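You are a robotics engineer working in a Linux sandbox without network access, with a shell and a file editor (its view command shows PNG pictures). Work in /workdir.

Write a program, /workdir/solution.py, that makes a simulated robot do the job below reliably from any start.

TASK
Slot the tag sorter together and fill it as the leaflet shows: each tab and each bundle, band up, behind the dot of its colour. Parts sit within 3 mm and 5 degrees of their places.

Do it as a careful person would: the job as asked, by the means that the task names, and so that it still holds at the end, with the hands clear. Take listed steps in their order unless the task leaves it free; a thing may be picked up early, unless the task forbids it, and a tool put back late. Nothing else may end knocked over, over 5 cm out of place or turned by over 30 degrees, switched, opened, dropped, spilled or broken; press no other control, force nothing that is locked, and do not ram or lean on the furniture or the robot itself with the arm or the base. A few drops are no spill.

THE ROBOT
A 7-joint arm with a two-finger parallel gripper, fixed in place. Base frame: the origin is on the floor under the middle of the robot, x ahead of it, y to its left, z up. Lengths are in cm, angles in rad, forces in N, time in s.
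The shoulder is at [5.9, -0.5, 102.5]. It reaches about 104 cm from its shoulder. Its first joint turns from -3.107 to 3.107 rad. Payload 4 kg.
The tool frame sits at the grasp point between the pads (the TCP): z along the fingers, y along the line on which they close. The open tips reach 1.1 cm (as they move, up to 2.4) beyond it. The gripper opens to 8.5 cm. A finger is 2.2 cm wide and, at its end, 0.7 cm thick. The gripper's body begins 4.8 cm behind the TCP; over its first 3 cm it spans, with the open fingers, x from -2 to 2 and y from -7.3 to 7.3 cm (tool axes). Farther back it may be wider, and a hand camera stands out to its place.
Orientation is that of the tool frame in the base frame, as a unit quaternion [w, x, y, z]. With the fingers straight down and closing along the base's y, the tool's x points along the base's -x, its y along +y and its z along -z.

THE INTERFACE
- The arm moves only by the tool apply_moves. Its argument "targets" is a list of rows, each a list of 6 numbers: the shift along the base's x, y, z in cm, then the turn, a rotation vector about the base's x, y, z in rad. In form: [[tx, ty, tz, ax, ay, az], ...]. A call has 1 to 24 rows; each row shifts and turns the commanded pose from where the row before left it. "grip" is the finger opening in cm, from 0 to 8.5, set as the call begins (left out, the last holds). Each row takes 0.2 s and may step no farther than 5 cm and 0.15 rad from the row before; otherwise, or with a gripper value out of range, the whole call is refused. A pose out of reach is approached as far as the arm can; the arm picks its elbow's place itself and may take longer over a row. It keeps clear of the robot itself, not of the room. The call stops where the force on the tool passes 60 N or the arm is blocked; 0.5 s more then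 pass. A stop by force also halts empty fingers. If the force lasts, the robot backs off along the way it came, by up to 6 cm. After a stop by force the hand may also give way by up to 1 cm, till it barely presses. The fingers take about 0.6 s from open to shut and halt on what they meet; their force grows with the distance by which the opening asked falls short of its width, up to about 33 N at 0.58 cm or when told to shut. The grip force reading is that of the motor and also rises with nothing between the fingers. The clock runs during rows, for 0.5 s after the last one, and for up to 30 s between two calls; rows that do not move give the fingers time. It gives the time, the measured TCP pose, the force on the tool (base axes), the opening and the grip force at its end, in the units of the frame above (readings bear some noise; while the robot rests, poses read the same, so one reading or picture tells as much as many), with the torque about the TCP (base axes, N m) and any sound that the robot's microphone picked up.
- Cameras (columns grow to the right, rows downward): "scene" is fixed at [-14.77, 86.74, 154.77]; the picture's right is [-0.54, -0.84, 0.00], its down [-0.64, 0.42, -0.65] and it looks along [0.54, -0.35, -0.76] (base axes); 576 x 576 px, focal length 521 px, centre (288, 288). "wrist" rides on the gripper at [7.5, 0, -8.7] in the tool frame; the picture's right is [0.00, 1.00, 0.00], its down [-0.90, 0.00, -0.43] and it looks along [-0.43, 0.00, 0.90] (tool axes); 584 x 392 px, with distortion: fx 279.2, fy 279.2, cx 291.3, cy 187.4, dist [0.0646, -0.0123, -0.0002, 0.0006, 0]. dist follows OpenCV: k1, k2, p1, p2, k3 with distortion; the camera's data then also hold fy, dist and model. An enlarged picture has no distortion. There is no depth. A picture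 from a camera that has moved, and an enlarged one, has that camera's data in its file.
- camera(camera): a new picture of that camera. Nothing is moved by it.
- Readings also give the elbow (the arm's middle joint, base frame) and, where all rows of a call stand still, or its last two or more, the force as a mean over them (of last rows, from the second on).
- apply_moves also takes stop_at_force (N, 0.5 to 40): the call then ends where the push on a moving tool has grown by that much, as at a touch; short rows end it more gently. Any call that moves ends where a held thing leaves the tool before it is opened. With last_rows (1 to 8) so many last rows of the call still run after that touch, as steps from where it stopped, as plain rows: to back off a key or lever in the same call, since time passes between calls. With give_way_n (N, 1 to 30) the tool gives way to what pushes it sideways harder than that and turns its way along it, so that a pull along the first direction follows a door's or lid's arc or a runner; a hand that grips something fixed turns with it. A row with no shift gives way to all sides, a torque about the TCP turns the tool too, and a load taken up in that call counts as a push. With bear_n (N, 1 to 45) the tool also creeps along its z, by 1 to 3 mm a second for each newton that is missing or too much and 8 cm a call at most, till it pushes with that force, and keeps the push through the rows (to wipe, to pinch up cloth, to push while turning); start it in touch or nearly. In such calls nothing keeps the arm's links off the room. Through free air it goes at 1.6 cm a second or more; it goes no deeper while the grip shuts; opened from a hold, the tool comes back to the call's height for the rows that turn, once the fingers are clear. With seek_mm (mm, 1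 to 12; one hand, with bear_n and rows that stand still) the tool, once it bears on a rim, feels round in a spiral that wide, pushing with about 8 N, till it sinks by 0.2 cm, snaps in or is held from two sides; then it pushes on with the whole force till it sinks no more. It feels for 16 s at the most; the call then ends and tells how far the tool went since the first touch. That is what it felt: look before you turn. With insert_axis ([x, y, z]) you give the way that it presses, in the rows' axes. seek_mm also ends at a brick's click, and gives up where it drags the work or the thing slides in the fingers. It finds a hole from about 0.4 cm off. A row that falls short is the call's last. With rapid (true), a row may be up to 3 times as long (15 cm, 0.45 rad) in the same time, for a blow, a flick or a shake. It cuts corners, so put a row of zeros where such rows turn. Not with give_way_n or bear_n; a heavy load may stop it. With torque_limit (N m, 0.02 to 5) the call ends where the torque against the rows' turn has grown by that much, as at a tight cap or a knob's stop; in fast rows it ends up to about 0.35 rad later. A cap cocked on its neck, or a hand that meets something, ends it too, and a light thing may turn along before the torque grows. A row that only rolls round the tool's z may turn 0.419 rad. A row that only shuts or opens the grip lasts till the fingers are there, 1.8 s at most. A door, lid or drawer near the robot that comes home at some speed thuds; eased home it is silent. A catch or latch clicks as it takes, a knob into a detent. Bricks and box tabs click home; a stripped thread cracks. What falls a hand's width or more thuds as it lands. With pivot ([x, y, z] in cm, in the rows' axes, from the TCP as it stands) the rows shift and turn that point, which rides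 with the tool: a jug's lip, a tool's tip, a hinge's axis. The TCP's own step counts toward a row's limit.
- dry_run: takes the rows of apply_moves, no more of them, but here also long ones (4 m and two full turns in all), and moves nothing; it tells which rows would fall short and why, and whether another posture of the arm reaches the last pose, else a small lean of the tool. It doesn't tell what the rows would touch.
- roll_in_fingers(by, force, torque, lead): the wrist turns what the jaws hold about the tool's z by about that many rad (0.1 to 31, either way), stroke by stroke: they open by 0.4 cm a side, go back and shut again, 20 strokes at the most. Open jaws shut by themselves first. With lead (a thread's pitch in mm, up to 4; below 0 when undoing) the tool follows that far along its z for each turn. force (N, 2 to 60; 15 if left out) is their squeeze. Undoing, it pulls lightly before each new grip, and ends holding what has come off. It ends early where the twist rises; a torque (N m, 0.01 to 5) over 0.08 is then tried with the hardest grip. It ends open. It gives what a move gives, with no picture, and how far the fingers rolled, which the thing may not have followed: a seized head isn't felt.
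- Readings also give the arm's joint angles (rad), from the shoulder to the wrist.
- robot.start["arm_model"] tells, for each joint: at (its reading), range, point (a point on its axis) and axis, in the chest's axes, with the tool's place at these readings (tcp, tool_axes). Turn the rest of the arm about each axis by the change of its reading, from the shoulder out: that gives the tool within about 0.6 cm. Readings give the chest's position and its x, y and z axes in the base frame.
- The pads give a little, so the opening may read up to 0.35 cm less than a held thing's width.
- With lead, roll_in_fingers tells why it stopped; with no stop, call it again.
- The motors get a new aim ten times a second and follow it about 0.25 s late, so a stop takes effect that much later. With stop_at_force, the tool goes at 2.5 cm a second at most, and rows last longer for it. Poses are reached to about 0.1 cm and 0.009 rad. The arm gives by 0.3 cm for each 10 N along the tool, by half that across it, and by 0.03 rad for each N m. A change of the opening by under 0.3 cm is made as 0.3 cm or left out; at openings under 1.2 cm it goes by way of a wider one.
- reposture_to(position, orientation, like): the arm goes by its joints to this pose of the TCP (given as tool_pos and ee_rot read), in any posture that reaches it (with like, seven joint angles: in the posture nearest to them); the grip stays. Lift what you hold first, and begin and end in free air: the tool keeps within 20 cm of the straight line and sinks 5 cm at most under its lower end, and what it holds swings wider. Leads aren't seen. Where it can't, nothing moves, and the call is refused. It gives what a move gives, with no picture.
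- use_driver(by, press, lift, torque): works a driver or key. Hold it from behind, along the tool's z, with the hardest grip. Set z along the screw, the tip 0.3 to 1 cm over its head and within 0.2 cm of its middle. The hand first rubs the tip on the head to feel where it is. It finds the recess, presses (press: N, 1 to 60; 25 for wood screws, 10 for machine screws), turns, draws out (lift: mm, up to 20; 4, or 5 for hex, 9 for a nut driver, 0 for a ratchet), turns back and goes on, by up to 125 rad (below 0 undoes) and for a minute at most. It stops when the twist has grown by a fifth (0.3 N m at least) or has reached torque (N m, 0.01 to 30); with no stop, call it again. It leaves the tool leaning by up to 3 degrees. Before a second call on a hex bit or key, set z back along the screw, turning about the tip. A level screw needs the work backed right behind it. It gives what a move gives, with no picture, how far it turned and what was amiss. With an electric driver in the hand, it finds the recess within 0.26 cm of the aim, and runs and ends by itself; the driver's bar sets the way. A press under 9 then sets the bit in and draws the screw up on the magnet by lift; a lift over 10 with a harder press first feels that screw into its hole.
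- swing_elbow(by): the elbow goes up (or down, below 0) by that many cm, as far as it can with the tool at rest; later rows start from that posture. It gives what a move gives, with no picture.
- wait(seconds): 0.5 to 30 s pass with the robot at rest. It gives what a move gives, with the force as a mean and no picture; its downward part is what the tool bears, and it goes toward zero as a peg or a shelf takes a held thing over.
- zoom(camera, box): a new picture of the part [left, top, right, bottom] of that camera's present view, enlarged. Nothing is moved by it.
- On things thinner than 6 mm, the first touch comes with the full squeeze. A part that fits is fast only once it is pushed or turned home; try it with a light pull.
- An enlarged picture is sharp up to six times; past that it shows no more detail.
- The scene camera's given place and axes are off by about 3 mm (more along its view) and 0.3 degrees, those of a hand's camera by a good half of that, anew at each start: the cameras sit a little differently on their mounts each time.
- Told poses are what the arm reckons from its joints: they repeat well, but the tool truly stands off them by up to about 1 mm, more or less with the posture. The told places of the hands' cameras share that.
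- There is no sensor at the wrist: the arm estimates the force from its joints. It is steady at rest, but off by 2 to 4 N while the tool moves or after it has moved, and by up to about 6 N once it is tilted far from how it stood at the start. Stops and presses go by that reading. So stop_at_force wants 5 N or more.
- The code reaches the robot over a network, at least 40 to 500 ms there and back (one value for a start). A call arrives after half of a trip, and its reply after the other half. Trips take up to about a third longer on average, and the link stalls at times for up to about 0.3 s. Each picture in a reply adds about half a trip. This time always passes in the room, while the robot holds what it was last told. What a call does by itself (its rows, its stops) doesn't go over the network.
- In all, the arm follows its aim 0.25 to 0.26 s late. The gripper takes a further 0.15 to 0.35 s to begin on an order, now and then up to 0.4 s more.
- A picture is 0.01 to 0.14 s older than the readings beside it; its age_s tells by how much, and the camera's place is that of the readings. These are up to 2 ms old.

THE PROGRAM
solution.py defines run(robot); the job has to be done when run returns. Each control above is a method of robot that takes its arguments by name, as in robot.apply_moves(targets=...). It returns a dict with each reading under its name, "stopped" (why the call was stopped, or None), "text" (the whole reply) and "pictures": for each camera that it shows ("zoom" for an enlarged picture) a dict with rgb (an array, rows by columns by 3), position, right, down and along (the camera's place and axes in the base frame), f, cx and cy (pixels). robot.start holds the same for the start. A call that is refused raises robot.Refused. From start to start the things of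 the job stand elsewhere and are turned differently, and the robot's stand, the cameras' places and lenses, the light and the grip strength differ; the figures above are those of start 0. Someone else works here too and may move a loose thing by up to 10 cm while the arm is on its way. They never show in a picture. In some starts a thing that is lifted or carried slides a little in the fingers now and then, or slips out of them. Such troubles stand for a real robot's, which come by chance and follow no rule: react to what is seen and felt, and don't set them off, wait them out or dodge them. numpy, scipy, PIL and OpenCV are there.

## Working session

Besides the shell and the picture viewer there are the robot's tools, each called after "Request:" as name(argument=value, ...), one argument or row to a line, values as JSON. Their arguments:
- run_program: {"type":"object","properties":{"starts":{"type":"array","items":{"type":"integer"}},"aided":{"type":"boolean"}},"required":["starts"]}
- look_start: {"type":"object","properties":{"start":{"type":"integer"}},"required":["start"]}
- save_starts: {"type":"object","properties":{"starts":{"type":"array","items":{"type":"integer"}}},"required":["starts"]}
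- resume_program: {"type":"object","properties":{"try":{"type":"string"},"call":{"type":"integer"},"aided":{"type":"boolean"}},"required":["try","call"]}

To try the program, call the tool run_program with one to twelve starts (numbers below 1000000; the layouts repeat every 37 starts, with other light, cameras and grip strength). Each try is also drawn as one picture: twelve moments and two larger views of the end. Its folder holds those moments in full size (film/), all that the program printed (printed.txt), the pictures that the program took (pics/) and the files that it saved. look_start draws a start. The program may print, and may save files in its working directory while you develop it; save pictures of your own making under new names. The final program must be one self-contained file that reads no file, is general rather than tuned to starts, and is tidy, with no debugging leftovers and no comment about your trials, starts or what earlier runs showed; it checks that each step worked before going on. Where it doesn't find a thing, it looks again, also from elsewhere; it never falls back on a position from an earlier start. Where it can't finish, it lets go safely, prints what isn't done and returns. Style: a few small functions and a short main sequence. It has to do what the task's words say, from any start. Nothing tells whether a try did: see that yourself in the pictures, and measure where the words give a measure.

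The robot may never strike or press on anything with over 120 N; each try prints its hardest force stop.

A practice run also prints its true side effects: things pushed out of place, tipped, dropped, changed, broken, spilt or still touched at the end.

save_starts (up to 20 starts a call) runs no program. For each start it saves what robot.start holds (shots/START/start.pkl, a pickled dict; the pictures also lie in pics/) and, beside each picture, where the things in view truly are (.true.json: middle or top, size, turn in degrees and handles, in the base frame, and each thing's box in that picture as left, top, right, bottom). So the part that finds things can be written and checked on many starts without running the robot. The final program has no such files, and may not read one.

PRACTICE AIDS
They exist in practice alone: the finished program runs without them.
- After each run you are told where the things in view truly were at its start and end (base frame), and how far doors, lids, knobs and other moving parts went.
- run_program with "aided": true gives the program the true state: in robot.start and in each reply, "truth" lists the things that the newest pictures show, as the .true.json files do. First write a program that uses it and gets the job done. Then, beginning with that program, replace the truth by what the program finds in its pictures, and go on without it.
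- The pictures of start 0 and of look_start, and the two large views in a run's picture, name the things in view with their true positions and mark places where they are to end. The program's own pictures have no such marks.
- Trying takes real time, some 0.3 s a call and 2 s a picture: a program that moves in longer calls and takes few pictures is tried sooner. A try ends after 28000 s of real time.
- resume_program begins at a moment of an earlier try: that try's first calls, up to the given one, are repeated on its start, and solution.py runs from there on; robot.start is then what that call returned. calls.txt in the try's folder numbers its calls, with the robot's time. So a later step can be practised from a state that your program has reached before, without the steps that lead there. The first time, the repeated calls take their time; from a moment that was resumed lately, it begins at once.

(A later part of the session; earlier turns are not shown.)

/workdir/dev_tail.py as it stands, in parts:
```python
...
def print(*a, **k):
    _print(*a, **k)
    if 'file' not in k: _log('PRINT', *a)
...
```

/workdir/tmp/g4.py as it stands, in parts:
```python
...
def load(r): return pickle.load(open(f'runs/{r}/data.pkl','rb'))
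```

Request:
run_program(
  starts=[109,110,111,112,113,114,115,116,117,118,119,120],
)

```text
start 109: the program ran to its end; ended at 740 s after 539 calls; force stops 0; side effects: none; picture: runs/041_start109/film.png
truly, at the start (base frame, cm): long wall middle [50.5, 55.5, 77.1], turned -45.0 degrees; long wall middle [53.4, 58.3, 77.1], turned -45.0 degrees; divider middle [20.6, 60.7, 77.4], turned -45.0 degrees; divider middle [14.5, 66.8, 77.4], turned -45.0 degrees; divider middle [23.7, 63.8, 77.4], turned -45.0 degrees; divider middle [17.6, 69.9, 77.4], turned -45.0 degrees; divider middle [26.9, 66.9, 77.4], turned -45.0 degrees; divider middle [20.7, 73.0, 77.4], turned -45.0 degrees; blue size tab middle [42.8, 38.5, 76.6], turned -45.0 degrees; blue tag bundle middle [66.0, 23.2, 79.1], turned -45.0 degrees; yellow size tab middle [29.0, 52.3, 76.6], turned -45.0 degrees; yellow tag bundle middle [70.0, 27.2, 79.1], turned -45.0 degrees; red size tab middle [47.4, 34.0, 76.6], turned -45.0 degrees; red tag bundle middle [62.1, 19.2, 79.1], turned -45.0 degrees; green size tab middle [33.6, 47.7, 76.6], turned -45.0 degrees; green tag bundle middle [60.0, 29.3, 79.1], turned -45.0 degrees
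truly, at the end (base frame, cm): long wall middle [43.6, 48.6, 78.1], turned -45.0 degrees; long wall middle [46.3, 51.3, 78.1], turned -45.0 degrees; divider middle [33.3, 61.7, 79.2], turned -135.0 degrees; divider middle [42.6, 52.3, 79.2], turned -135.0 degrees; divider middle [38.0, 57.0, 79.2], turned -135.0 degrees; divider middle [52.0, 43.0, 79.2], turned -135.0 degrees; divider middle [47.3, 47.7, 79.2], turned -135.0 degrees; divider middle [56.7, 38.3, 79.2], turned -135.0 degrees; blue size tab middle [34.3, 57.9, 80.8], turned -45.0 degrees; blue tag bundle middle [35.6, 59.2, 80.9], turned -45.0 degrees; yellow size tab middle [38.9, 53.3, 80.8], turned -45.0 degrees; yellow tag bundle middle [40.4, 54.7, 80.9], turned -45.0 degrees; red size tab middle [43.5, 48.7, 80.8], turned -45.0 degrees; red tag bundle middle [45.0, 49.9, 80.9], turned -45.0 degrees; green size tab middle [48.3, 43.9, 80.8], turned -45.0 degrees; green tag bundle middle [49.6, 45.3, 80.9], turned -45.0 degrees
The sorter is built and filled.

start 110: the program ran to its end; ended at 824 s after 535 calls; force stops 0; side effects: none; picture: runs/041_start110/film.png
truly, at the start (base frame, cm): long wall middle [50.5, 48.4, 77.1], turned -45.0 degrees; long wall middle [53.4, 51.3, 77.1], turned -45.0 degrees; divider middle [20.6, 53.6, 77.4], turned -45.0 degrees; divider middle [14.5, 59.8, 77.4], turned -45.0 degrees; divider middle [23.7, 56.7, 77.4], turned -45.0 degrees; divider middle [17.6, 62.9, 77.4], turned -45.0 degrees; divider middle [26.9, 59.8, 77.4], turned -45.0 degrees; divider middle [20.7, 66.0, 77.4], turned -45.0 degrees; blue size tab middle [42.8, 31.5, 76.6], turned -45.0 degrees; blue tag bundle middle [66.0, 16.1, 79.1], turned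 -45.0 degrees; yellow size tab middle [29.3, 42.6, 76.2], turned 89.0 degrees; yellow tag bundle middle [70.0, 20.1, 79.1], turned -45.0 degrees; red size tab middle [47.4, 26.9, 76.6], turned -45.0 degrees; red tag bundle middle [62.1, 12.2, 79.1], turned -45.0 degrees; green size tab middle [33.6, 40.7, 76.6], turned -45.0 degrees; green tag bundle middle [60.0, 22.2, 79.1], turned -45.0 degrees
truly, at the end (base frame, cm): long wall middle [43.7, 41.5, 78.1], turned -45.0 degrees; long wall middle [46.3, 44.2, 78.1], turned -45.0 degrees; divider middle [33.3, 54.5, 79.2], turned -135.0 degrees; divider middle [42.7, 45.2, 79.2], turned -135.0 degrees; divider middle [38.0, 49.9, 79.2], turned -135.0 degrees; divider middle [52.0, 35.9, 79.2], turned -135.0 degrees; divider middle [47.4, 40.5, 79.2], turned -135.0 degrees; divider middle [56.7, 31.2, 79.2], turned -135.0 degrees; blue size tab middle [34.3, 50.9, 80.8], turned -45.0 degrees; blue tag bundle middle [35.7, 52.1, 80.9], turned -45.0 degrees; yellow size tab middle [38.9, 46.2, 80.8], turned 135.0 degrees; yellow tag bundle middle [40.4, 47.5, 80.9], turned -45.0 degrees; red size tab middle [43.6, 41.6, 80.8], turned -45.0 degrees; red tag bundle middle [45.0, 42.9, 80.9], turned -45.0 degrees; green size tab middle [48.3, 36.9, 80.8], turned -45.0 degrees; green tag bundle middle [49.8, 38.3, 80.9], turned -45.0 degrees
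The sorter is built and filled.

start 111: the program ran to its end; ended at 690 s after 508 calls; force stops 0; side effects: none; picture: runs/041_start111/film.png
truly, at the start (base frame, cm): long wall middle [47.0, 52.0, 77.1], turned -45.0 degrees; long wall middle [49.8, 54.8, 77.1], turned -45.0 degrees; divider middle [17.1, 57.1, 77.4], turned -45.0 degrees; divider middle [10.9, 63.3, 77.4], turned -45.0 degrees; divider middle [20.2, 60.2, 77.4], turned -45.0 degrees; divider middle [14.1, 66.4, 77.4], turned -45.0 degrees; divider middle [23.3, 63.4, 77.4], turned -45.0 degrees; divider middle [17.2, 69.5, 77.4], turned -45.0 degrees; blue size tab middle [39.2, 35.0, 76.6], turned -45.0 degrees; blue tag bundle middle [62.5, 19.7, 79.1], turned -45.0 degrees; yellow size tab middle [24.7, 47.3, 76.2], turned -9.0 degrees; yellow tag bundle middle [66.5, 23.6, 79.1], turned -45.0 degrees; red size tab middle [43.8, 30.4, 76.6], turned -45.0 degrees; red tag bundle middle [58.5, 15.7, 79.1], turned -45.0 degrees; green size tab middle [30.0, 44.2, 76.6], turned -45.0 degrees; green tag bundle middle [56.4, 25.7, 79.1], turned -45.0 degrees
truly, at the end (base frame, cm): long wall middle [40.1, 45.1, 78.1], turned -45.0 degrees; long wall middle [42.7, 47.7, 78.1], turned -45.0 degrees; divider middle [29.7, 58.1, 79.2], turned -135.0 degrees; divider middle [39.1, 48.8, 79.2], turned -135.0 degrees; divider middle [34.4, 53.4, 79.2], turned -135.0 degrees; divider middle [48.4, 39.4, 79.2], turned -135.0 degrees; divider middle [43.7, 44.1, 79.2], turned -135.0 degrees; divider middle [53.1, 34.8, 79.2], turned -135.0 degrees; blue size tab middle [30.7, 54.4, 80.8], turned -45.0 degrees; blue tag bundle middle [32.1, 55.7, 80.9], turned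 -45.0 degrees; yellow size tab middle [35.4, 49.7, 80.8], turned -45.0 degrees; yellow tag bundle middle [36.7, 51.0, 80.9], turned -45.0 degrees; red size tab middle [40.1, 45.0, 80.8], turned -45.0 degrees; red tag bundle middle [41.4, 46.4, 80.9], turned -45.0 degrees; green size tab middle [44.7, 40.4, 80.8], turned -45.0 degrees; green tag bundle middle [46.1, 41.6, 80.9], turned -45.0 degrees
The sorter is built and filled.

start 112: the program ran to its end; ended at 746 s after 524 calls; force stops 0; side effects: none; picture: runs/041_start112/film.png
truly, at the start (base frame, cm): long wall middle [50.5, 55.5, 77.1], turned -45.0 degrees; long wall middle [53.4, 58.3, 77.1], turned -45.0 degrees; divider middle [20.6, 60.7, 77.4], turned -45.0 degrees; divider middle [14.5, 66.8, 77.4], turned -45.0 degrees; divider middle [23.7, 63.8, 77.4], turned -45.0 degrees; divider middle [17.6, 69.9, 77.4], turned -45.0 degrees; divider middle [26.9, 66.9, 77.4], turned -45.0 degrees; divider middle [20.7, 73.0, 77.4], turned -45.0 degrees; blue size tab middle [42.8, 38.5, 76.6], turned -45.0 degrees; blue tag bundle middle [66.0, 23.2, 79.1], turned -45.0 degrees; yellow size tab middle [29.9, 50.2, 76.2], turned -38.0 degrees; yellow tag bundle middle [70.0, 27.2, 79.1], turned -45.0 degrees; red size tab middle [47.4, 34.0, 76.6], turned -45.0 degrees; red tag bundle middle [62.1, 19.2, 79.1], turned -45.0 degrees; green size tab middle [33.6, 47.7, 76.6], turned -45.0 degrees; green tag bundle middle [60.0, 29.3, 79.1], turned -45.0 degrees
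truly, at the end (base frame, cm): long wall middle [43.6, 48.6, 78.1], turned -45.0 degrees; long wall middle [46.3, 51.3, 78.1], turned -45.0 degrees; divider middle [33.3, 61.6, 79.2], turned -135.0 degrees; divider middle [42.6, 52.3, 79.2], turned -135.0 degrees; divider middle [38.0, 57.0, 79.2], turned -135.0 degrees; divider middle [52.0, 42.9, 79.2], turned -135.0 degrees; divider middle [47.3, 47.6, 79.2], turned -135.0 degrees; divider middle [56.7, 38.3, 79.2], turned -135.0 degrees; blue size tab middle [34.3, 57.9, 80.8], turned -45.0 degrees; blue tag bundle middle [35.7, 59.3, 80.9], turned -45.0 degrees; yellow size tab middle [38.9, 53.3, 80.8], turned -45.0 degrees; yellow tag bundle middle [40.3, 54.5, 80.9], turned -45.0 degrees; red size tab middle [43.7, 48.6, 80.8], turned -45.0 degrees; red tag bundle middle [45.0, 49.9, 80.9], turned -45.0 degrees; green size tab middle [48.3, 44.0, 80.8], turned -45.0 degrees; green tag bundle middle [49.7, 45.4, 80.9], turned -45.0 degrees
The sorter is built and filled.

start 113: the program ran to its end; ended at 718 s after 530 calls; force stops 0; side effects: none; picture: runs/041_start113/film.png
truly, at the start (base frame, cm): long wall middle [36.4, 48.4, 77.1], turned -45.0 degrees; long wall middle [39.2, 51.3, 77.1], turned -45.0 degrees; divider middle [6.5, 53.6, 77.4], turned -45.0 degrees; divider middle [0.3, 59.8, 77.4], turned -45.0 degrees; divider middle [9.6, 56.7, 77.4], turned -45.0 degrees; divider middle [3.5, 62.9, 77.4], turned -45.0 degrees; divider middle [12.7, 59.8, 77.4], turned -45.0 degrees; divider middle [6.6, 66.0, 77.4], turned -45.0 degrees; blue size tab middle [28.6, 31.5, 76.6], turned -45.0 degrees; blue tag bundle middle [51.9, 16.1, 79.1], turned -45.0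 degrees; yellow size tab middle [15.0, 42.4, 76.2], turned -1.0 degrees; yellow tag bundle middle [55.9, 20.1, 79.1], turned -45.0 degrees; red size tab middle [33.2, 26.9, 76.6], turned -45.0 degrees; red tag bundle middle [47.9, 12.2, 79.1], turned -45.0 degrees; green size tab middle [19.4, 40.7, 76.6], turned -45.0 degrees; green tag bundle middle [45.8, 22.2, 79.1], turned -45.0 degrees
truly, at the end (base frame, cm): long wall middle [29.4, 41.5, 78.1], turned -45.0 degrees; long wall middle [32.1, 44.2, 78.1], turned -45.0 degrees; divider middle [19.1, 54.6, 79.2], turned -135.0 degrees; divider middle [28.4, 45.2, 79.2], turned -135.0 degrees; divider middle [23.7, 49.9, 79.2], turned -135.0 degrees; divider middle [37.7, 35.9, 79.2], turned -135.0 degrees; divider middle [33.1, 40.6, 79.2], turned -135.0 degrees; divider middle [42.4, 31.2, 79.2], turned -135.0 degrees; blue size tab middle [20.1, 50.8, 80.8], turned -45.0 degrees; blue tag bundle middle [21.5, 52.0, 80.9], turned -45.0 degrees; yellow size tab middle [24.7, 46.3, 80.8], turned -45.0 degrees; yellow tag bundle middle [26.1, 47.5, 80.9], turned -45.0 degrees; red size tab middle [29.4, 41.6, 80.8], turned -45.0 degrees; red tag bundle middle [30.7, 42.9, 80.9], turned -45.0 degrees; green size tab middle [33.9, 37.0, 80.8], turned -45.0 degrees; green tag bundle middle [35.5, 38.2, 80.9], turned -45.0 degrees
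The sorter is built and filled.

start 114: the program ran to its end; ended at 802 s after 570 calls; force stops 0; side effects: none; picture: runs/041_start114/film.png
truly, at the start (base frame, cm): long wall middle [39.9, 52.0, 77.1], turned -45.0 degrees; long wall middle [42.8, 54.8, 77.1], turned -45.0 degrees; divider middle [10.0, 57.1, 77.4], turned -45.0 degrees; divider middle [3.9, 63.3, 77.4], turned -45.0 degrees; divider middle [13.1, 60.2, 77.4], turned -45.0 degrees; divider middle [7.0, 66.4, 77.4], turned -45.0 degrees; divider middle [16.3, 63.4, 77.4], turned -45.0 degrees; divider middle [10.1, 69.5, 77.4], turned -45.0 degrees; blue size tab middle [32.2, 35.0, 76.6], turned -45.0 degrees; blue tag bundle middle [55.4, 19.7, 79.1], turned -45.0 degrees; yellow size tab middle [18.4, 48.8, 76.6], turned -45.0 degrees; yellow tag bundle middle [59.4, 23.6, 79.1], turned -45.0 degrees; red size tab middle [36.8, 30.4, 76.6], turned -45.0 degrees; red tag bundle middle [51.5, 15.7, 79.1], turned -45.0 degrees; green size tab middle [23.0, 44.2, 76.6], turned -45.0 degrees; green tag bundle middle [49.4, 25.7, 79.1], turned -45.0 degrees
truly, at the end (base frame, cm): long wall middle [33.0, 45.0, 78.1], turned -45.0 degrees; long wall middle [35.7, 47.7, 78.1], turned -45.0 degrees; divider middle [22.7, 58.1, 79.2], turned -135.0 degrees; divider middle [32.0, 48.7, 79.2], turned -135.0 degrees; divider middle [27.4, 53.4, 79.2], turned -135.0 degrees; divider middle [41.4, 39.4, 79.2], turned -135.0 degrees; divider middle [36.7, 44.1, 79.2], turned -135.0 degrees; divider middle [46.0, 34.7, 79.2], turned -135.0 degrees; blue size tab middle [23.5, 54.5, 80.8], turned -45.0 degrees; blue tag bundle middle [25.0, 55.7, 80.9], turned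 -45.0 degrees; yellow size tab middle [28.3, 49.7, 80.8], turned -45.0 degrees; yellow tag bundle middle [29.6, 51.1, 80.9], turned -45.0 degrees; red size tab middle [33.0, 45.0, 80.8], turned -45.0 degrees; red tag bundle middle [34.4, 46.5, 80.9], turned -45.0 degrees; green size tab middle [37.6, 40.4, 80.8], turned -45.0 degrees; green tag bundle middle [38.9, 41.8, 80.9], turned -45.0 degrees
The sorter is built and filled.

start 115: the program ran to its end; ended at 745 s after 526 calls; force stops 0; side effects: none; picture: runs/041_start115/film.png
truly, at the start (base frame, cm): long wall middle [50.6, 55.5, 77.1], turned -45.0 degrees; long wall middle [53.4, 58.3, 77.1], turned -45.0 degrees; divider middle [20.6, 60.7, 77.4], turned -45.0 degrees; divider middle [14.5, 66.8, 77.4], turned -45.0 degrees; divider middle [23.8, 63.8, 77.4], turned -45.0 degrees; divider middle [17.6, 69.9, 77.4], turned -45.0 degrees; divider middle [26.9, 66.9, 77.4], turned -45.0 degrees; divider middle [20.7, 73.0, 77.4], turned -45.0 degrees; blue size tab middle [42.8, 38.5, 76.6], turned -45.0 degrees; blue tag bundle middle [66.0, 23.2, 79.1], turned -45.0 degrees; yellow size tab middle [29.0, 52.3, 76.6], turned -45.0 degrees; yellow tag bundle middle [70.0, 27.2, 79.1], turned -45.0 degrees; red size tab middle [47.4, 33.9, 76.6], turned -45.0 degrees; red tag bundle middle [62.1, 19.2, 79.1], turned -45.0 degrees; green size tab middle [33.6, 47.7, 76.6], turned -45.0 degrees; green tag bundle middle [60.0, 29.3, 79.1], turned -45.0 degrees
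truly, at the end (base frame, cm): long wall middle [43.6, 48.6, 78.1], turned -45.0 degrees; long wall middle [46.3, 51.3, 78.1], turned -45.0 degrees; divider middle [33.3, 61.6, 79.2], turned -135.0 degrees; divider middle [42.7, 52.3, 79.2], turned -135.0 degrees; divider middle [38.0, 57.0, 79.2], turned -135.0 degrees; divider middle [52.0, 43.0, 79.2], turned -135.0 degrees; divider middle [47.3, 47.6, 79.2], turned -135.0 degrees; divider middle [56.7, 38.3, 79.2], turned -135.0 degrees; blue size tab middle [34.2, 58.0, 80.8], turned -45.0 degrees; blue tag bundle middle [35.7, 59.3, 80.9], turned -45.0 degrees; yellow size tab middle [39.0, 53.3, 80.8], turned -45.0 degrees; yellow tag bundle middle [40.3, 54.6, 80.9], turned -44.0 degrees; red size tab middle [43.6, 48.6, 80.8], turned -45.0 degrees; red tag bundle middle [45.0, 50.0, 80.9], turned -46.0 degrees; green size tab middle [48.3, 43.9, 80.8], turned -45.0 degrees; green tag bundle middle [49.6, 45.2, 80.9], turned -45.0 degrees
The sorter is built and filled.

start 116: the program ran to its end; ended at 721 s after 531 calls; force stops 0; side effects: none; picture: runs/041_start116/film.png
truly, at the start (base frame, cm): long wall middle [50.6, 41.4, 77.1], turned -45.0 degrees; long wall middle [53.4, 44.2, 77.1], turned -45.0 degrees; divider middle [20.6, 46.5, 77.4], turned -45.0 degrees; divider middle [14.5, 52.7, 77.4], turned -45.0 degrees; divider middle [23.7, 49.6, 77.4], turned -45.0 degrees; divider middle [17.6, 55.8, 77.4], turned -45.0 degrees; divider middle [26.9, 52.8, 77.4], turned -45.0 degrees; divider middle [20.7, 58.9, 77.4], turned -45.0 degrees; blue size tab middle [42.8, 24.4, 76.6], turned -45.0 degrees; blue tag bundle middle [66.0, 9.1, 79.1], turned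 -45.0 degrees; yellow size tab middle [29.0, 38.2, 76.6], turned -45.0 degrees; yellow tag bundle middle [70.0, 13.0, 79.1], turned -45.0 degrees; red size tab middle [47.4, 19.8, 76.6], turned -45.0 degrees; red tag bundle middle [62.1, 5.1, 79.1], turned -45.0 degrees; green size tab middle [33.6, 33.6, 76.6], turned -45.0 degrees; green tag bundle middle [60.0, 15.1, 79.1], turned -45.0 degrees
truly, at the end (base frame, cm): long wall middle [43.6, 34.5, 78.1], turned -45.0 degrees; long wall middle [46.3, 37.2, 78.1], turned -45.0 degrees; divider middle [33.3, 47.5, 79.2], turned -135.0 degrees; divider middle [42.7, 38.2, 79.2], turned -135.0 degrees; divider middle [38.0, 42.9, 79.2], turned -135.0 degrees; divider middle [52.0, 28.9, 79.2], turned -135.0 degrees; divider middle [47.3, 33.5, 79.2], turned -135.0 degrees; divider middle [56.6, 24.2, 79.2], turned -135.0 degrees; blue size tab middle [34.3, 43.8, 80.8], turned -45.0 degrees; blue tag bundle middle [35.6, 45.2, 80.9], turned -45.0 degrees; yellow size tab middle [39.0, 39.2, 80.8], turned -45.0 degrees; yellow tag bundle middle [40.3, 40.5, 80.9], turned -45.0 degrees; red size tab middle [43.6, 34.5, 80.8], turned -45.0 degrees; red tag bundle middle [45.0, 35.8, 80.9], turned -45.0 degrees; green size tab middle [48.3, 29.8, 80.8], turned -45.0 degrees; green tag bundle middle [49.7, 31.2, 80.9], turned -45.0 degrees
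The sorter is built and filled.

start 117: the program ran to its end; ended at 809 s after 529 calls; force stops 0; side effects: none; picture: runs/041_start117/film.png
truly, at the start (base frame, cm): long wall middle [47.0, 52.0, 77.1], turned -45.0 degrees; long wall middle [49.8, 54.8, 77.1], turned -45.0 degrees; divider middle [17.1, 57.1, 77.4], turned -45.0 degrees; divider middle [10.9, 63.3, 77.4], turned -45.0 degrees; divider middle [20.2, 60.2, 77.4], turned -45.0 degrees; divider middle [14.1, 66.4, 77.4], turned -45.0 degrees; divider middle [23.3, 63.4, 77.4], turned -45.0 degrees; divider middle [17.2, 69.5, 77.4], turned -45.0 degrees; blue size tab middle [41.3, 35.5, 76.2], turned -153.0 degrees; blue tag bundle middle [62.5, 19.7, 79.1], turned -45.0 degrees; yellow size tab middle [25.4, 48.8, 76.6], turned -45.0 degrees; yellow tag bundle middle [66.5, 23.6, 79.1], turned -45.0 degrees; red size tab middle [43.8, 30.4, 76.6], turned -45.0 degrees; red tag bundle middle [58.5, 15.7, 79.1], turned -45.0 degrees; green size tab middle [30.0, 44.2, 76.6], turned -45.0 degrees; green tag bundle middle [56.4, 25.7, 79.1], turned -45.0 degrees
truly, at the end (base frame, cm): long wall middle [40.1, 45.1, 78.1], turned -45.0 degrees; long wall middle [42.7, 47.8, 78.1], turned -45.0 degrees; divider middle [29.7, 58.1, 79.2], turned -135.0 degrees; divider middle [39.1, 48.8, 79.2], turned -135.0 degrees; divider middle [34.4, 53.5, 79.2], turned -135.0 degrees; divider middle [48.4, 39.4, 79.2], turned -135.0 degrees; divider middle [43.8, 44.1, 79.2], turned -135.0 degrees; divider middle [53.1, 34.8, 79.2], turned -135.0 degrees; blue size tab middle [30.7, 54.5, 80.8], turned -45.0 degrees; blue tag bundle middle [31.9, 55.7, 80.9], turned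 -45.0 degrees; yellow size tab middle [35.4, 49.7, 80.8], turned -45.0 degrees; yellow tag bundle middle [36.6, 51.1, 80.9], turned -45.0 degrees; red size tab middle [40.1, 45.1, 80.8], turned -45.0 degrees; red tag bundle middle [41.4, 46.5, 80.9], turned -45.0 degrees; green size tab middle [44.7, 40.5, 80.8], turned -45.0 degrees; green tag bundle middle [46.1, 41.8, 80.9], turned -45.0 degrees
The sorter is built and filled.

start 118: the program ran to its end; ended at 726 s after 513 calls; force stops 0; side effects: none; picture: runs/041_start118/film.png
truly, at the start (base frame, cm): long wall middle [47.0, 44.9, 77.1], turned -45.0 degrees; long wall middle [49.8, 47.7, 77.1], turned -45.0 degrees; divider middle [17.1, 50.1, 77.4], turned -45.0 degrees; divider middle [10.9, 56.2, 77.4], turned -45.0 degrees; divider middle [20.2, 53.2, 77.4], turned -45.0 degrees; divider middle [14.1, 59.3, 77.4], turned -45.0 degrees; divider middle [23.3, 56.3, 77.4], turned -45.0 degrees; divider middle [17.2, 62.4, 77.4], turned -45.0 degrees; blue size tab middle [39.2, 27.9, 76.6], turned -45.0 degrees; blue tag bundle middle [62.5, 12.6, 79.1], turned -45.0 degrees; yellow size tab middle [25.4, 41.7, 76.6], turned -45.0 degrees; yellow tag bundle middle [66.5, 16.6, 79.1], turned -45.0 degrees; red size tab middle [43.8, 23.3, 76.6], turned -45.0 degrees; red tag bundle middle [58.5, 8.6, 79.1], turned -45.0 degrees; green size tab middle [30.0, 37.1, 76.6], turned -45.0 degrees; green tag bundle middle [56.4, 18.7, 79.1], turned -45.0 degrees
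truly, at the end (base frame, cm): long wall middle [40.1, 38.0, 78.1], turned -45.0 degrees; long wall middle [42.8, 40.6, 78.1], turned -45.0 degrees; divider middle [29.8, 51.0, 79.2], turned -135.0 degrees; divider middle [39.1, 41.6, 79.2], turned -135.0 degrees; divider middle [34.4, 46.3, 79.2], turned -135.0 degrees; divider middle [48.5, 32.3, 79.2], turned -135.0 degrees; divider middle [43.8, 37.0, 79.2], turned -135.0 degrees; divider middle [53.1, 27.6, 79.2], turned -135.0 degrees; blue size tab middle [30.8, 47.3, 80.8], turned -45.0 degrees; blue tag bundle middle [32.2, 48.6, 80.9], turned -45.0 degrees; yellow size tab middle [35.5, 42.6, 80.8], turned -45.0 degrees; yellow tag bundle middle [36.7, 43.9, 80.9], turned -45.0 degrees; red size tab middle [40.1, 38.0, 80.8], turned -45.0 degrees; red tag bundle middle [41.5, 39.3, 80.9], turned -45.0 degrees; green size tab middle [44.7, 33.3, 80.8], turned -45.0 degrees; green tag bundle middle [46.1, 34.7, 80.9], turned -45.0 degrees
The sorter is built and filled.

start 119: the program ran to its end; ended at 866 s after 525 calls; force stops 0; side effects: none; picture: runs/041_start119/film.png
truly, at the start (base frame, cm): long wall middle [54.1, 52.0, 77.1], turned -45.0 degrees; long wall middle [56.9, 54.8, 77.1], turned -45.0 degrees; divider middle [24.2, 57.1, 77.4], turned -45.0 degrees; divider middle [18.0, 63.3, 77.4], turned -45.0 degrees; divider middle [27.3, 60.3, 77.4], turned -45.0 degrees; divider middle [21.1, 66.4, 77.4], turned -45.0 degrees; divider middle [30.4, 63.4, 77.4], turned -45.0 degrees; divider middle [24.2, 69.5, 77.4], turned -45.0 degrees; blue size tab middle [46.3, 35.0, 76.6], turned -45.0 degrees; blue tag bundle middle [69.6, 19.7, 79.1], turned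 -45.0 degrees; yellow size tab middle [32.5, 48.8, 76.6], turned -45.0 degrees; yellow tag bundle middle [73.5, 23.6, 79.1], turned -45.0 degrees; red size tab middle [50.9, 30.4, 76.6], turned -45.0 degrees; red tag bundle middle [65.6, 15.7, 79.1], turned -45.0 degrees; green size tab middle [37.1, 44.2, 76.6], turned -45.0 degrees; green tag bundle middle [63.5, 25.8, 79.1], turned -45.0 degrees
truly, at the end (base frame, cm): long wall middle [47.2, 45.1, 78.1], turned -45.0 degrees; long wall middle [49.9, 47.8, 78.1], turned -45.0 degrees; divider middle [36.8, 58.1, 79.2], turned -135.0 degrees; divider middle [46.2, 48.8, 79.2], turned -135.0 degrees; divider middle [41.5, 53.4, 79.2], turned -135.0 degrees; divider middle [55.5, 39.4, 79.2], turned -135.0 degrees; divider middle [50.8, 44.1, 79.2], turned -135.0 degrees; divider middle [60.2, 34.7, 79.2], turned -135.0 degrees; blue size tab middle [37.9, 54.4, 80.8], turned -45.0 degrees; blue tag bundle middle [39.2, 55.8, 80.9], turned -45.0 degrees; yellow size tab middle [42.5, 49.8, 80.8], turned -45.0 degrees; yellow tag bundle middle [43.8, 51.2, 80.9], turned -45.0 degrees; red size tab middle [47.2, 45.0, 80.8], turned -45.0 degrees; red tag bundle middle [48.6, 46.5, 80.9], turned -45.0 degrees; green size tab middle [51.8, 40.5, 80.8], turned -45.0 degrees; green tag bundle middle [53.3, 41.8, 80.9], turned -45.0 degrees
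The sorter is built and filled.

start 120: the program ran to its end; ended at 851 s after 560 calls; force stops 0; side effects: none; picture: runs/041_start120/film.png
truly, at the start (base frame, cm): long wall middle [47.0, 59.1, 77.1], turned -45.0 degrees; long wall middle [49.8, 61.9, 77.1], turned -45.0 degrees; divider middle [17.1, 64.2, 77.4], turned -45.0 degrees; divider middle [10.9, 70.4, 77.4], turned -45.0 degrees; divider middle [20.2, 67.3, 77.4], turned -45.0 degrees; divider middle [14.1, 73.5, 77.4], turned -45.0 degrees; divider middle [23.3, 70.4, 77.4], turned -45.0 degrees; divider middle [17.2, 76.6, 77.4], turned -45.0 degrees; blue size tab middle [39.2, 42.1, 76.6], turned -45.0 degrees; blue tag bundle middle [62.5, 26.7, 79.1], turned -45.0 degrees; yellow size tab middle [25.4, 55.9, 76.6], turned -45.0 degrees; yellow tag bundle middle [66.5, 30.7, 79.1], turned -45.0 degrees; red size tab middle [43.8, 37.5, 76.6], turned -45.0 degrees; red tag bundle middle [58.5, 22.8, 79.1], turned -45.0 degrees; green size tab middle [30.0, 51.3, 76.6], turned -45.0 degrees; green tag bundle middle [56.4, 32.8, 79.1], turned -45.0 degrees
truly, at the end (base frame, cm): long wall middle [40.1, 52.2, 78.1], turned -45.0 degrees; long wall middle [42.7, 54.9, 78.1], turned -45.0 degrees; divider middle [29.8, 65.2, 79.2], turned -135.0 degrees; divider middle [39.1, 55.9, 79.2], turned -135.0 degrees; divider middle [34.4, 60.5, 79.2], turned -135.0 degrees; divider middle [48.4, 46.6, 79.2], turned -135.0 degrees; divider middle [43.8, 51.2, 79.2], turned -135.0 degrees; divider middle [53.1, 41.9, 79.2], turned -135.0 degrees; blue size tab middle [30.7, 61.5, 80.8], turned -45.0 degrees; blue tag bundle middle [32.1, 62.8, 80.9], turned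 -45.0 degrees; yellow size tab middle [35.4, 56.8, 80.8], turned -45.0 degrees; yellow tag bundle middle [36.8, 58.2, 80.9], turned -45.0 degrees; red size tab middle [40.0, 52.2, 80.8], turned -45.0 degrees; red tag bundle middle [41.4, 53.4, 80.9], turned -45.0 degrees; green size tab middle [44.7, 47.5, 80.8], turned -45.0 degrees; green tag bundle middle [46.1, 48.9, 80.9], turned -45.0 degrees
The sorter is built and filled.
```

```bash
cd /workdir && cmp solution.py bak2/solution_run041.py && cmp solution.py runs/041_start120/solution.py && python3 - <<'EOF'
src=open('/workdir/tmp/m39.py').read()
T={109:"43.6 48.6 46.3 51.3 33.3 61.7 42.6 52.3 38.0 57.0 52.0 43.0 47.3 47.7 56.7 38.3 34.3 57.9 35.6 59.2 38.9 53.3 40.4 54.7 43.5 48.7 45.0 49.9 48.3 43.9 49.6 45.3",
110:"43.7 41.5 46.3 44.2 33.3 54.5 42.7 45.2 38.0 49.9 52.0 35.9 47.4 40.5 56.7 31.2 34.3 50.9 35.7 52.1 38.9 46.2 40.4 47.5 43.6 41.6 45.0 42.9 48.3 36.9 49.8 38.3",
111:"40.1 45.1 42.7 47.7 29.7 58.1 39.1 48.8 34.4 53.4 48.4 39.4 43.7 44.1 53.1 34.8 30.7 54.4 32.1 55.7 35.4 49.7 36.7 51.0 40.1 45.0 41.4 46.4 44.7 40.4 46.1 41.6",
112:"43.6 48.6 46.3 51.3 33.3 61.6 42.6 52.3 38.0 57.0 52.0 42.9 47.3 47.6 56.7 38.3 34.3 57.9 35.7 59.3 38.9 53.3 40.3 54.5 43.7 48.6 45.0 49.9 48.3 44.0 49.7 45.4",
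113:"29.4 41.5 32.1 44.2 19.1 54.6 28.4 45.2 23.7 49.9 37.7 35.9 33.1 40.6 42.4 31.2 20.1 50.8 21.5 52.0 24.7 46.3 26.1 47.5 29.4 41.6 30.7 42.9 33.9 37.0 35.5 38.2",
114:"33.0 45.0 35.7 47.7 22.7 58.1 32.0 48.7 27.4 53.4 41.4 39.4 36.7 44.1 46.0 34.7 23.5 54.5 25.0 55.7 28.3 49.7 29.6 51.1 33.0 45.0 34.4 46.5 37.6 40.4 38.9 41.8",
115:"43.6 48.6 46.3 51.3 33.3 61.6 42.7 52.3 38.0 57.0 52.0 43.0 47.3 47.6 56.7 38.3 34.2 58.0 35.7 59.3 39.0 53.3 40.3 54.6 43.6 48.6 45.0 50.0 48.3 43.9 49.6 45.2",
116:"43.6 34.5 46.3 37.2 33.3 47.5 42.7 38.2 38.0 42.9 52.0 28.9 47.3 33.5 56.6 24.2 34.3 43.8 35.6 45.2 39.0 39.2 40.3 40.5 43.6 34.5 45.0 35.8 48.3 29.8 49.7 31.2",
117:"40.1 45.1 42.7 47.8 29.7 58.1 39.1 48.8 34.4 53.5 48.4 39.4 43.8 44.1 53.1 34.8 30.7 54.5 31.9 55.7 35.4 49.7 36.6 51.1 40.1 45.1 41.4 46.5 44.7 40.5 46.1 41.8",
118:"40.1 38.0 42.8 40.6 29.8 51.0 39.1 41.6 34.4 46.3 48.5 32.3 43.8 37.0 53.1 27.6 30.8 47.3 32.2 48.6 35.5 42.6 36.7 43.9 40.1 38.0 41.5 39.3 44.7 33.3 46.1 34.7",
119:"47.2 45.1 49.9 47.8 36.8 58.1 46.2 48.8 41.5 53.4 55.5 39.4 50.8 44.1 60.2 34.7 37.9 54.4 39.2 55.8 42.5 49.8 43.8 51.2 47.2 45.0 48.6 46.5 51.8 40.5 53.3 41.8",
120:"40.1 52.2 42.7 54.9 29.8 65.2 39.1 55.9 34.4 60.5 48.4 46.6 43.8 51.2 53.1 41.9 30.7 61.5 32.1 62.8 35.4 56.8 36.8 58.2 40.0 52.2 41.4 53.4 44.7 47.5 46.1 48.9"}
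import numpy as np
exec(src[src.index('u,v='):])
import cv2,glob,json
ims=[]
for s in range(109,121):
    fs=sorted(glob.glob(f'/workdir/runs/041_start{s}/pics/*_zoom.png'),key=lambda f:int(f.split('/')[-1].split('_')[0]))
    fs=[f for f in fs if json.load(open(f[:-3]+'json'))['f']<340]
    im=cv2.resize(cv2.imread(fs[-4])[20:260,60:460],(520,312)); cv2.putText(im,str(s),(8,28),0,1,(255,255,255),2); ims.append(im)
cv2.imwrite('/workdir/tmp/ends41.png',np.vstack([np.hstack(ims[i:i+3]) for i in range(0,12,3)]))
EOF
echo; grep -n "#" solution.py | grep -i "start [0-9]\|trial\|run \|debug\|todo"; cat runs/041_*/printed.txt | sort | uniq -c
```

```text
109 worst 1.4 mm | 110 worst 1.6 mm | 111 worst 1.6 mm | 112 worst 1.3 mm | 113 worst 2.4 mm | 114 worst 2.2 mm | 115 worst 1.2 mm | 116 worst 0.7 mm | 117 worst 2.0 mm | 118 worst 1.1 mm | 119 worst 1.3 mm | 120 worst 1.5 mm | 
661:            count = 1 + int(length > 1.8 * shape.length)    # two in a row may run together
     12 The sorter is built and filled.
```

View /workdir/tmp/ends41.png

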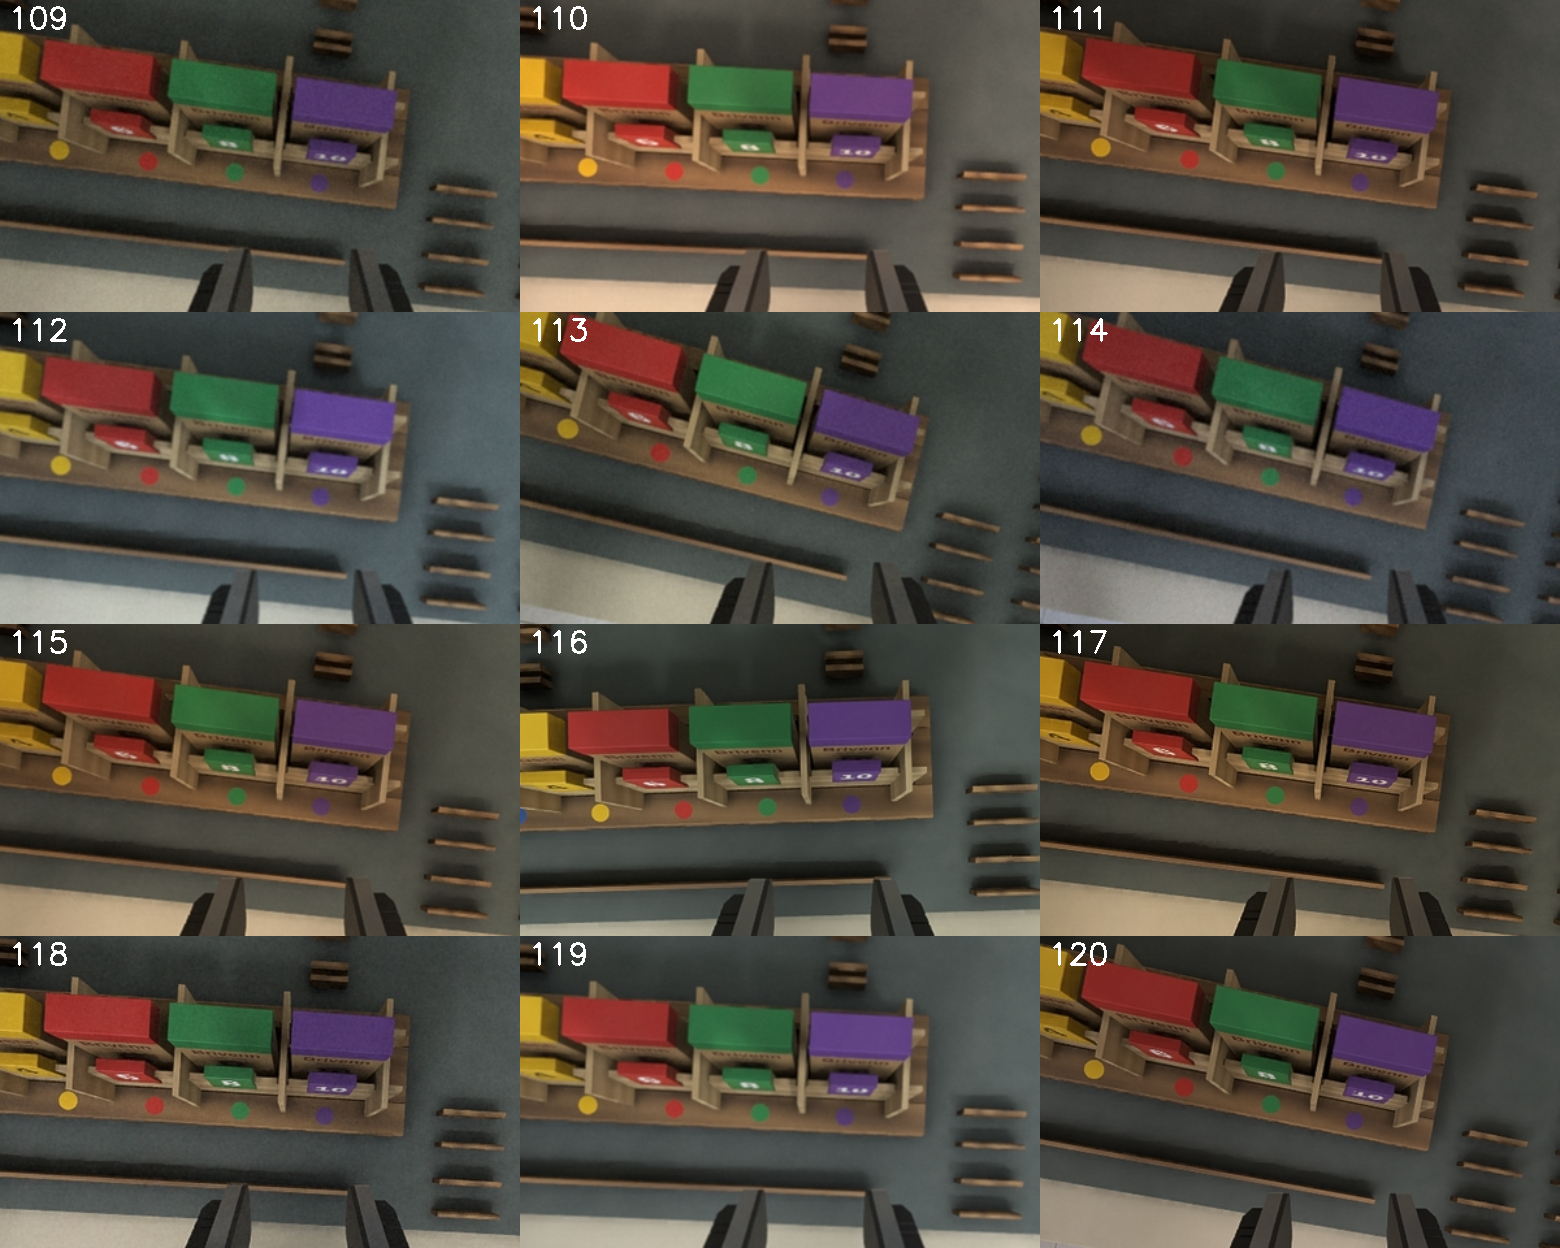

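```bash
cd /workdir && cmp solution.py bak2/solution_run041.py && echo "identical to the version last run" && python3 -c "import ast;ast.parse(open('solution.py').read());print('parses')" && wc -l solution.py && (grep -nE "open\(|imread|imwrite|pickle|np\.load|np\.save|truth" solution.py || echo "no file access, no use of truth")
```

```text
identical to the version last run
parses
1702 solution.py
no file access, no use of truth
```

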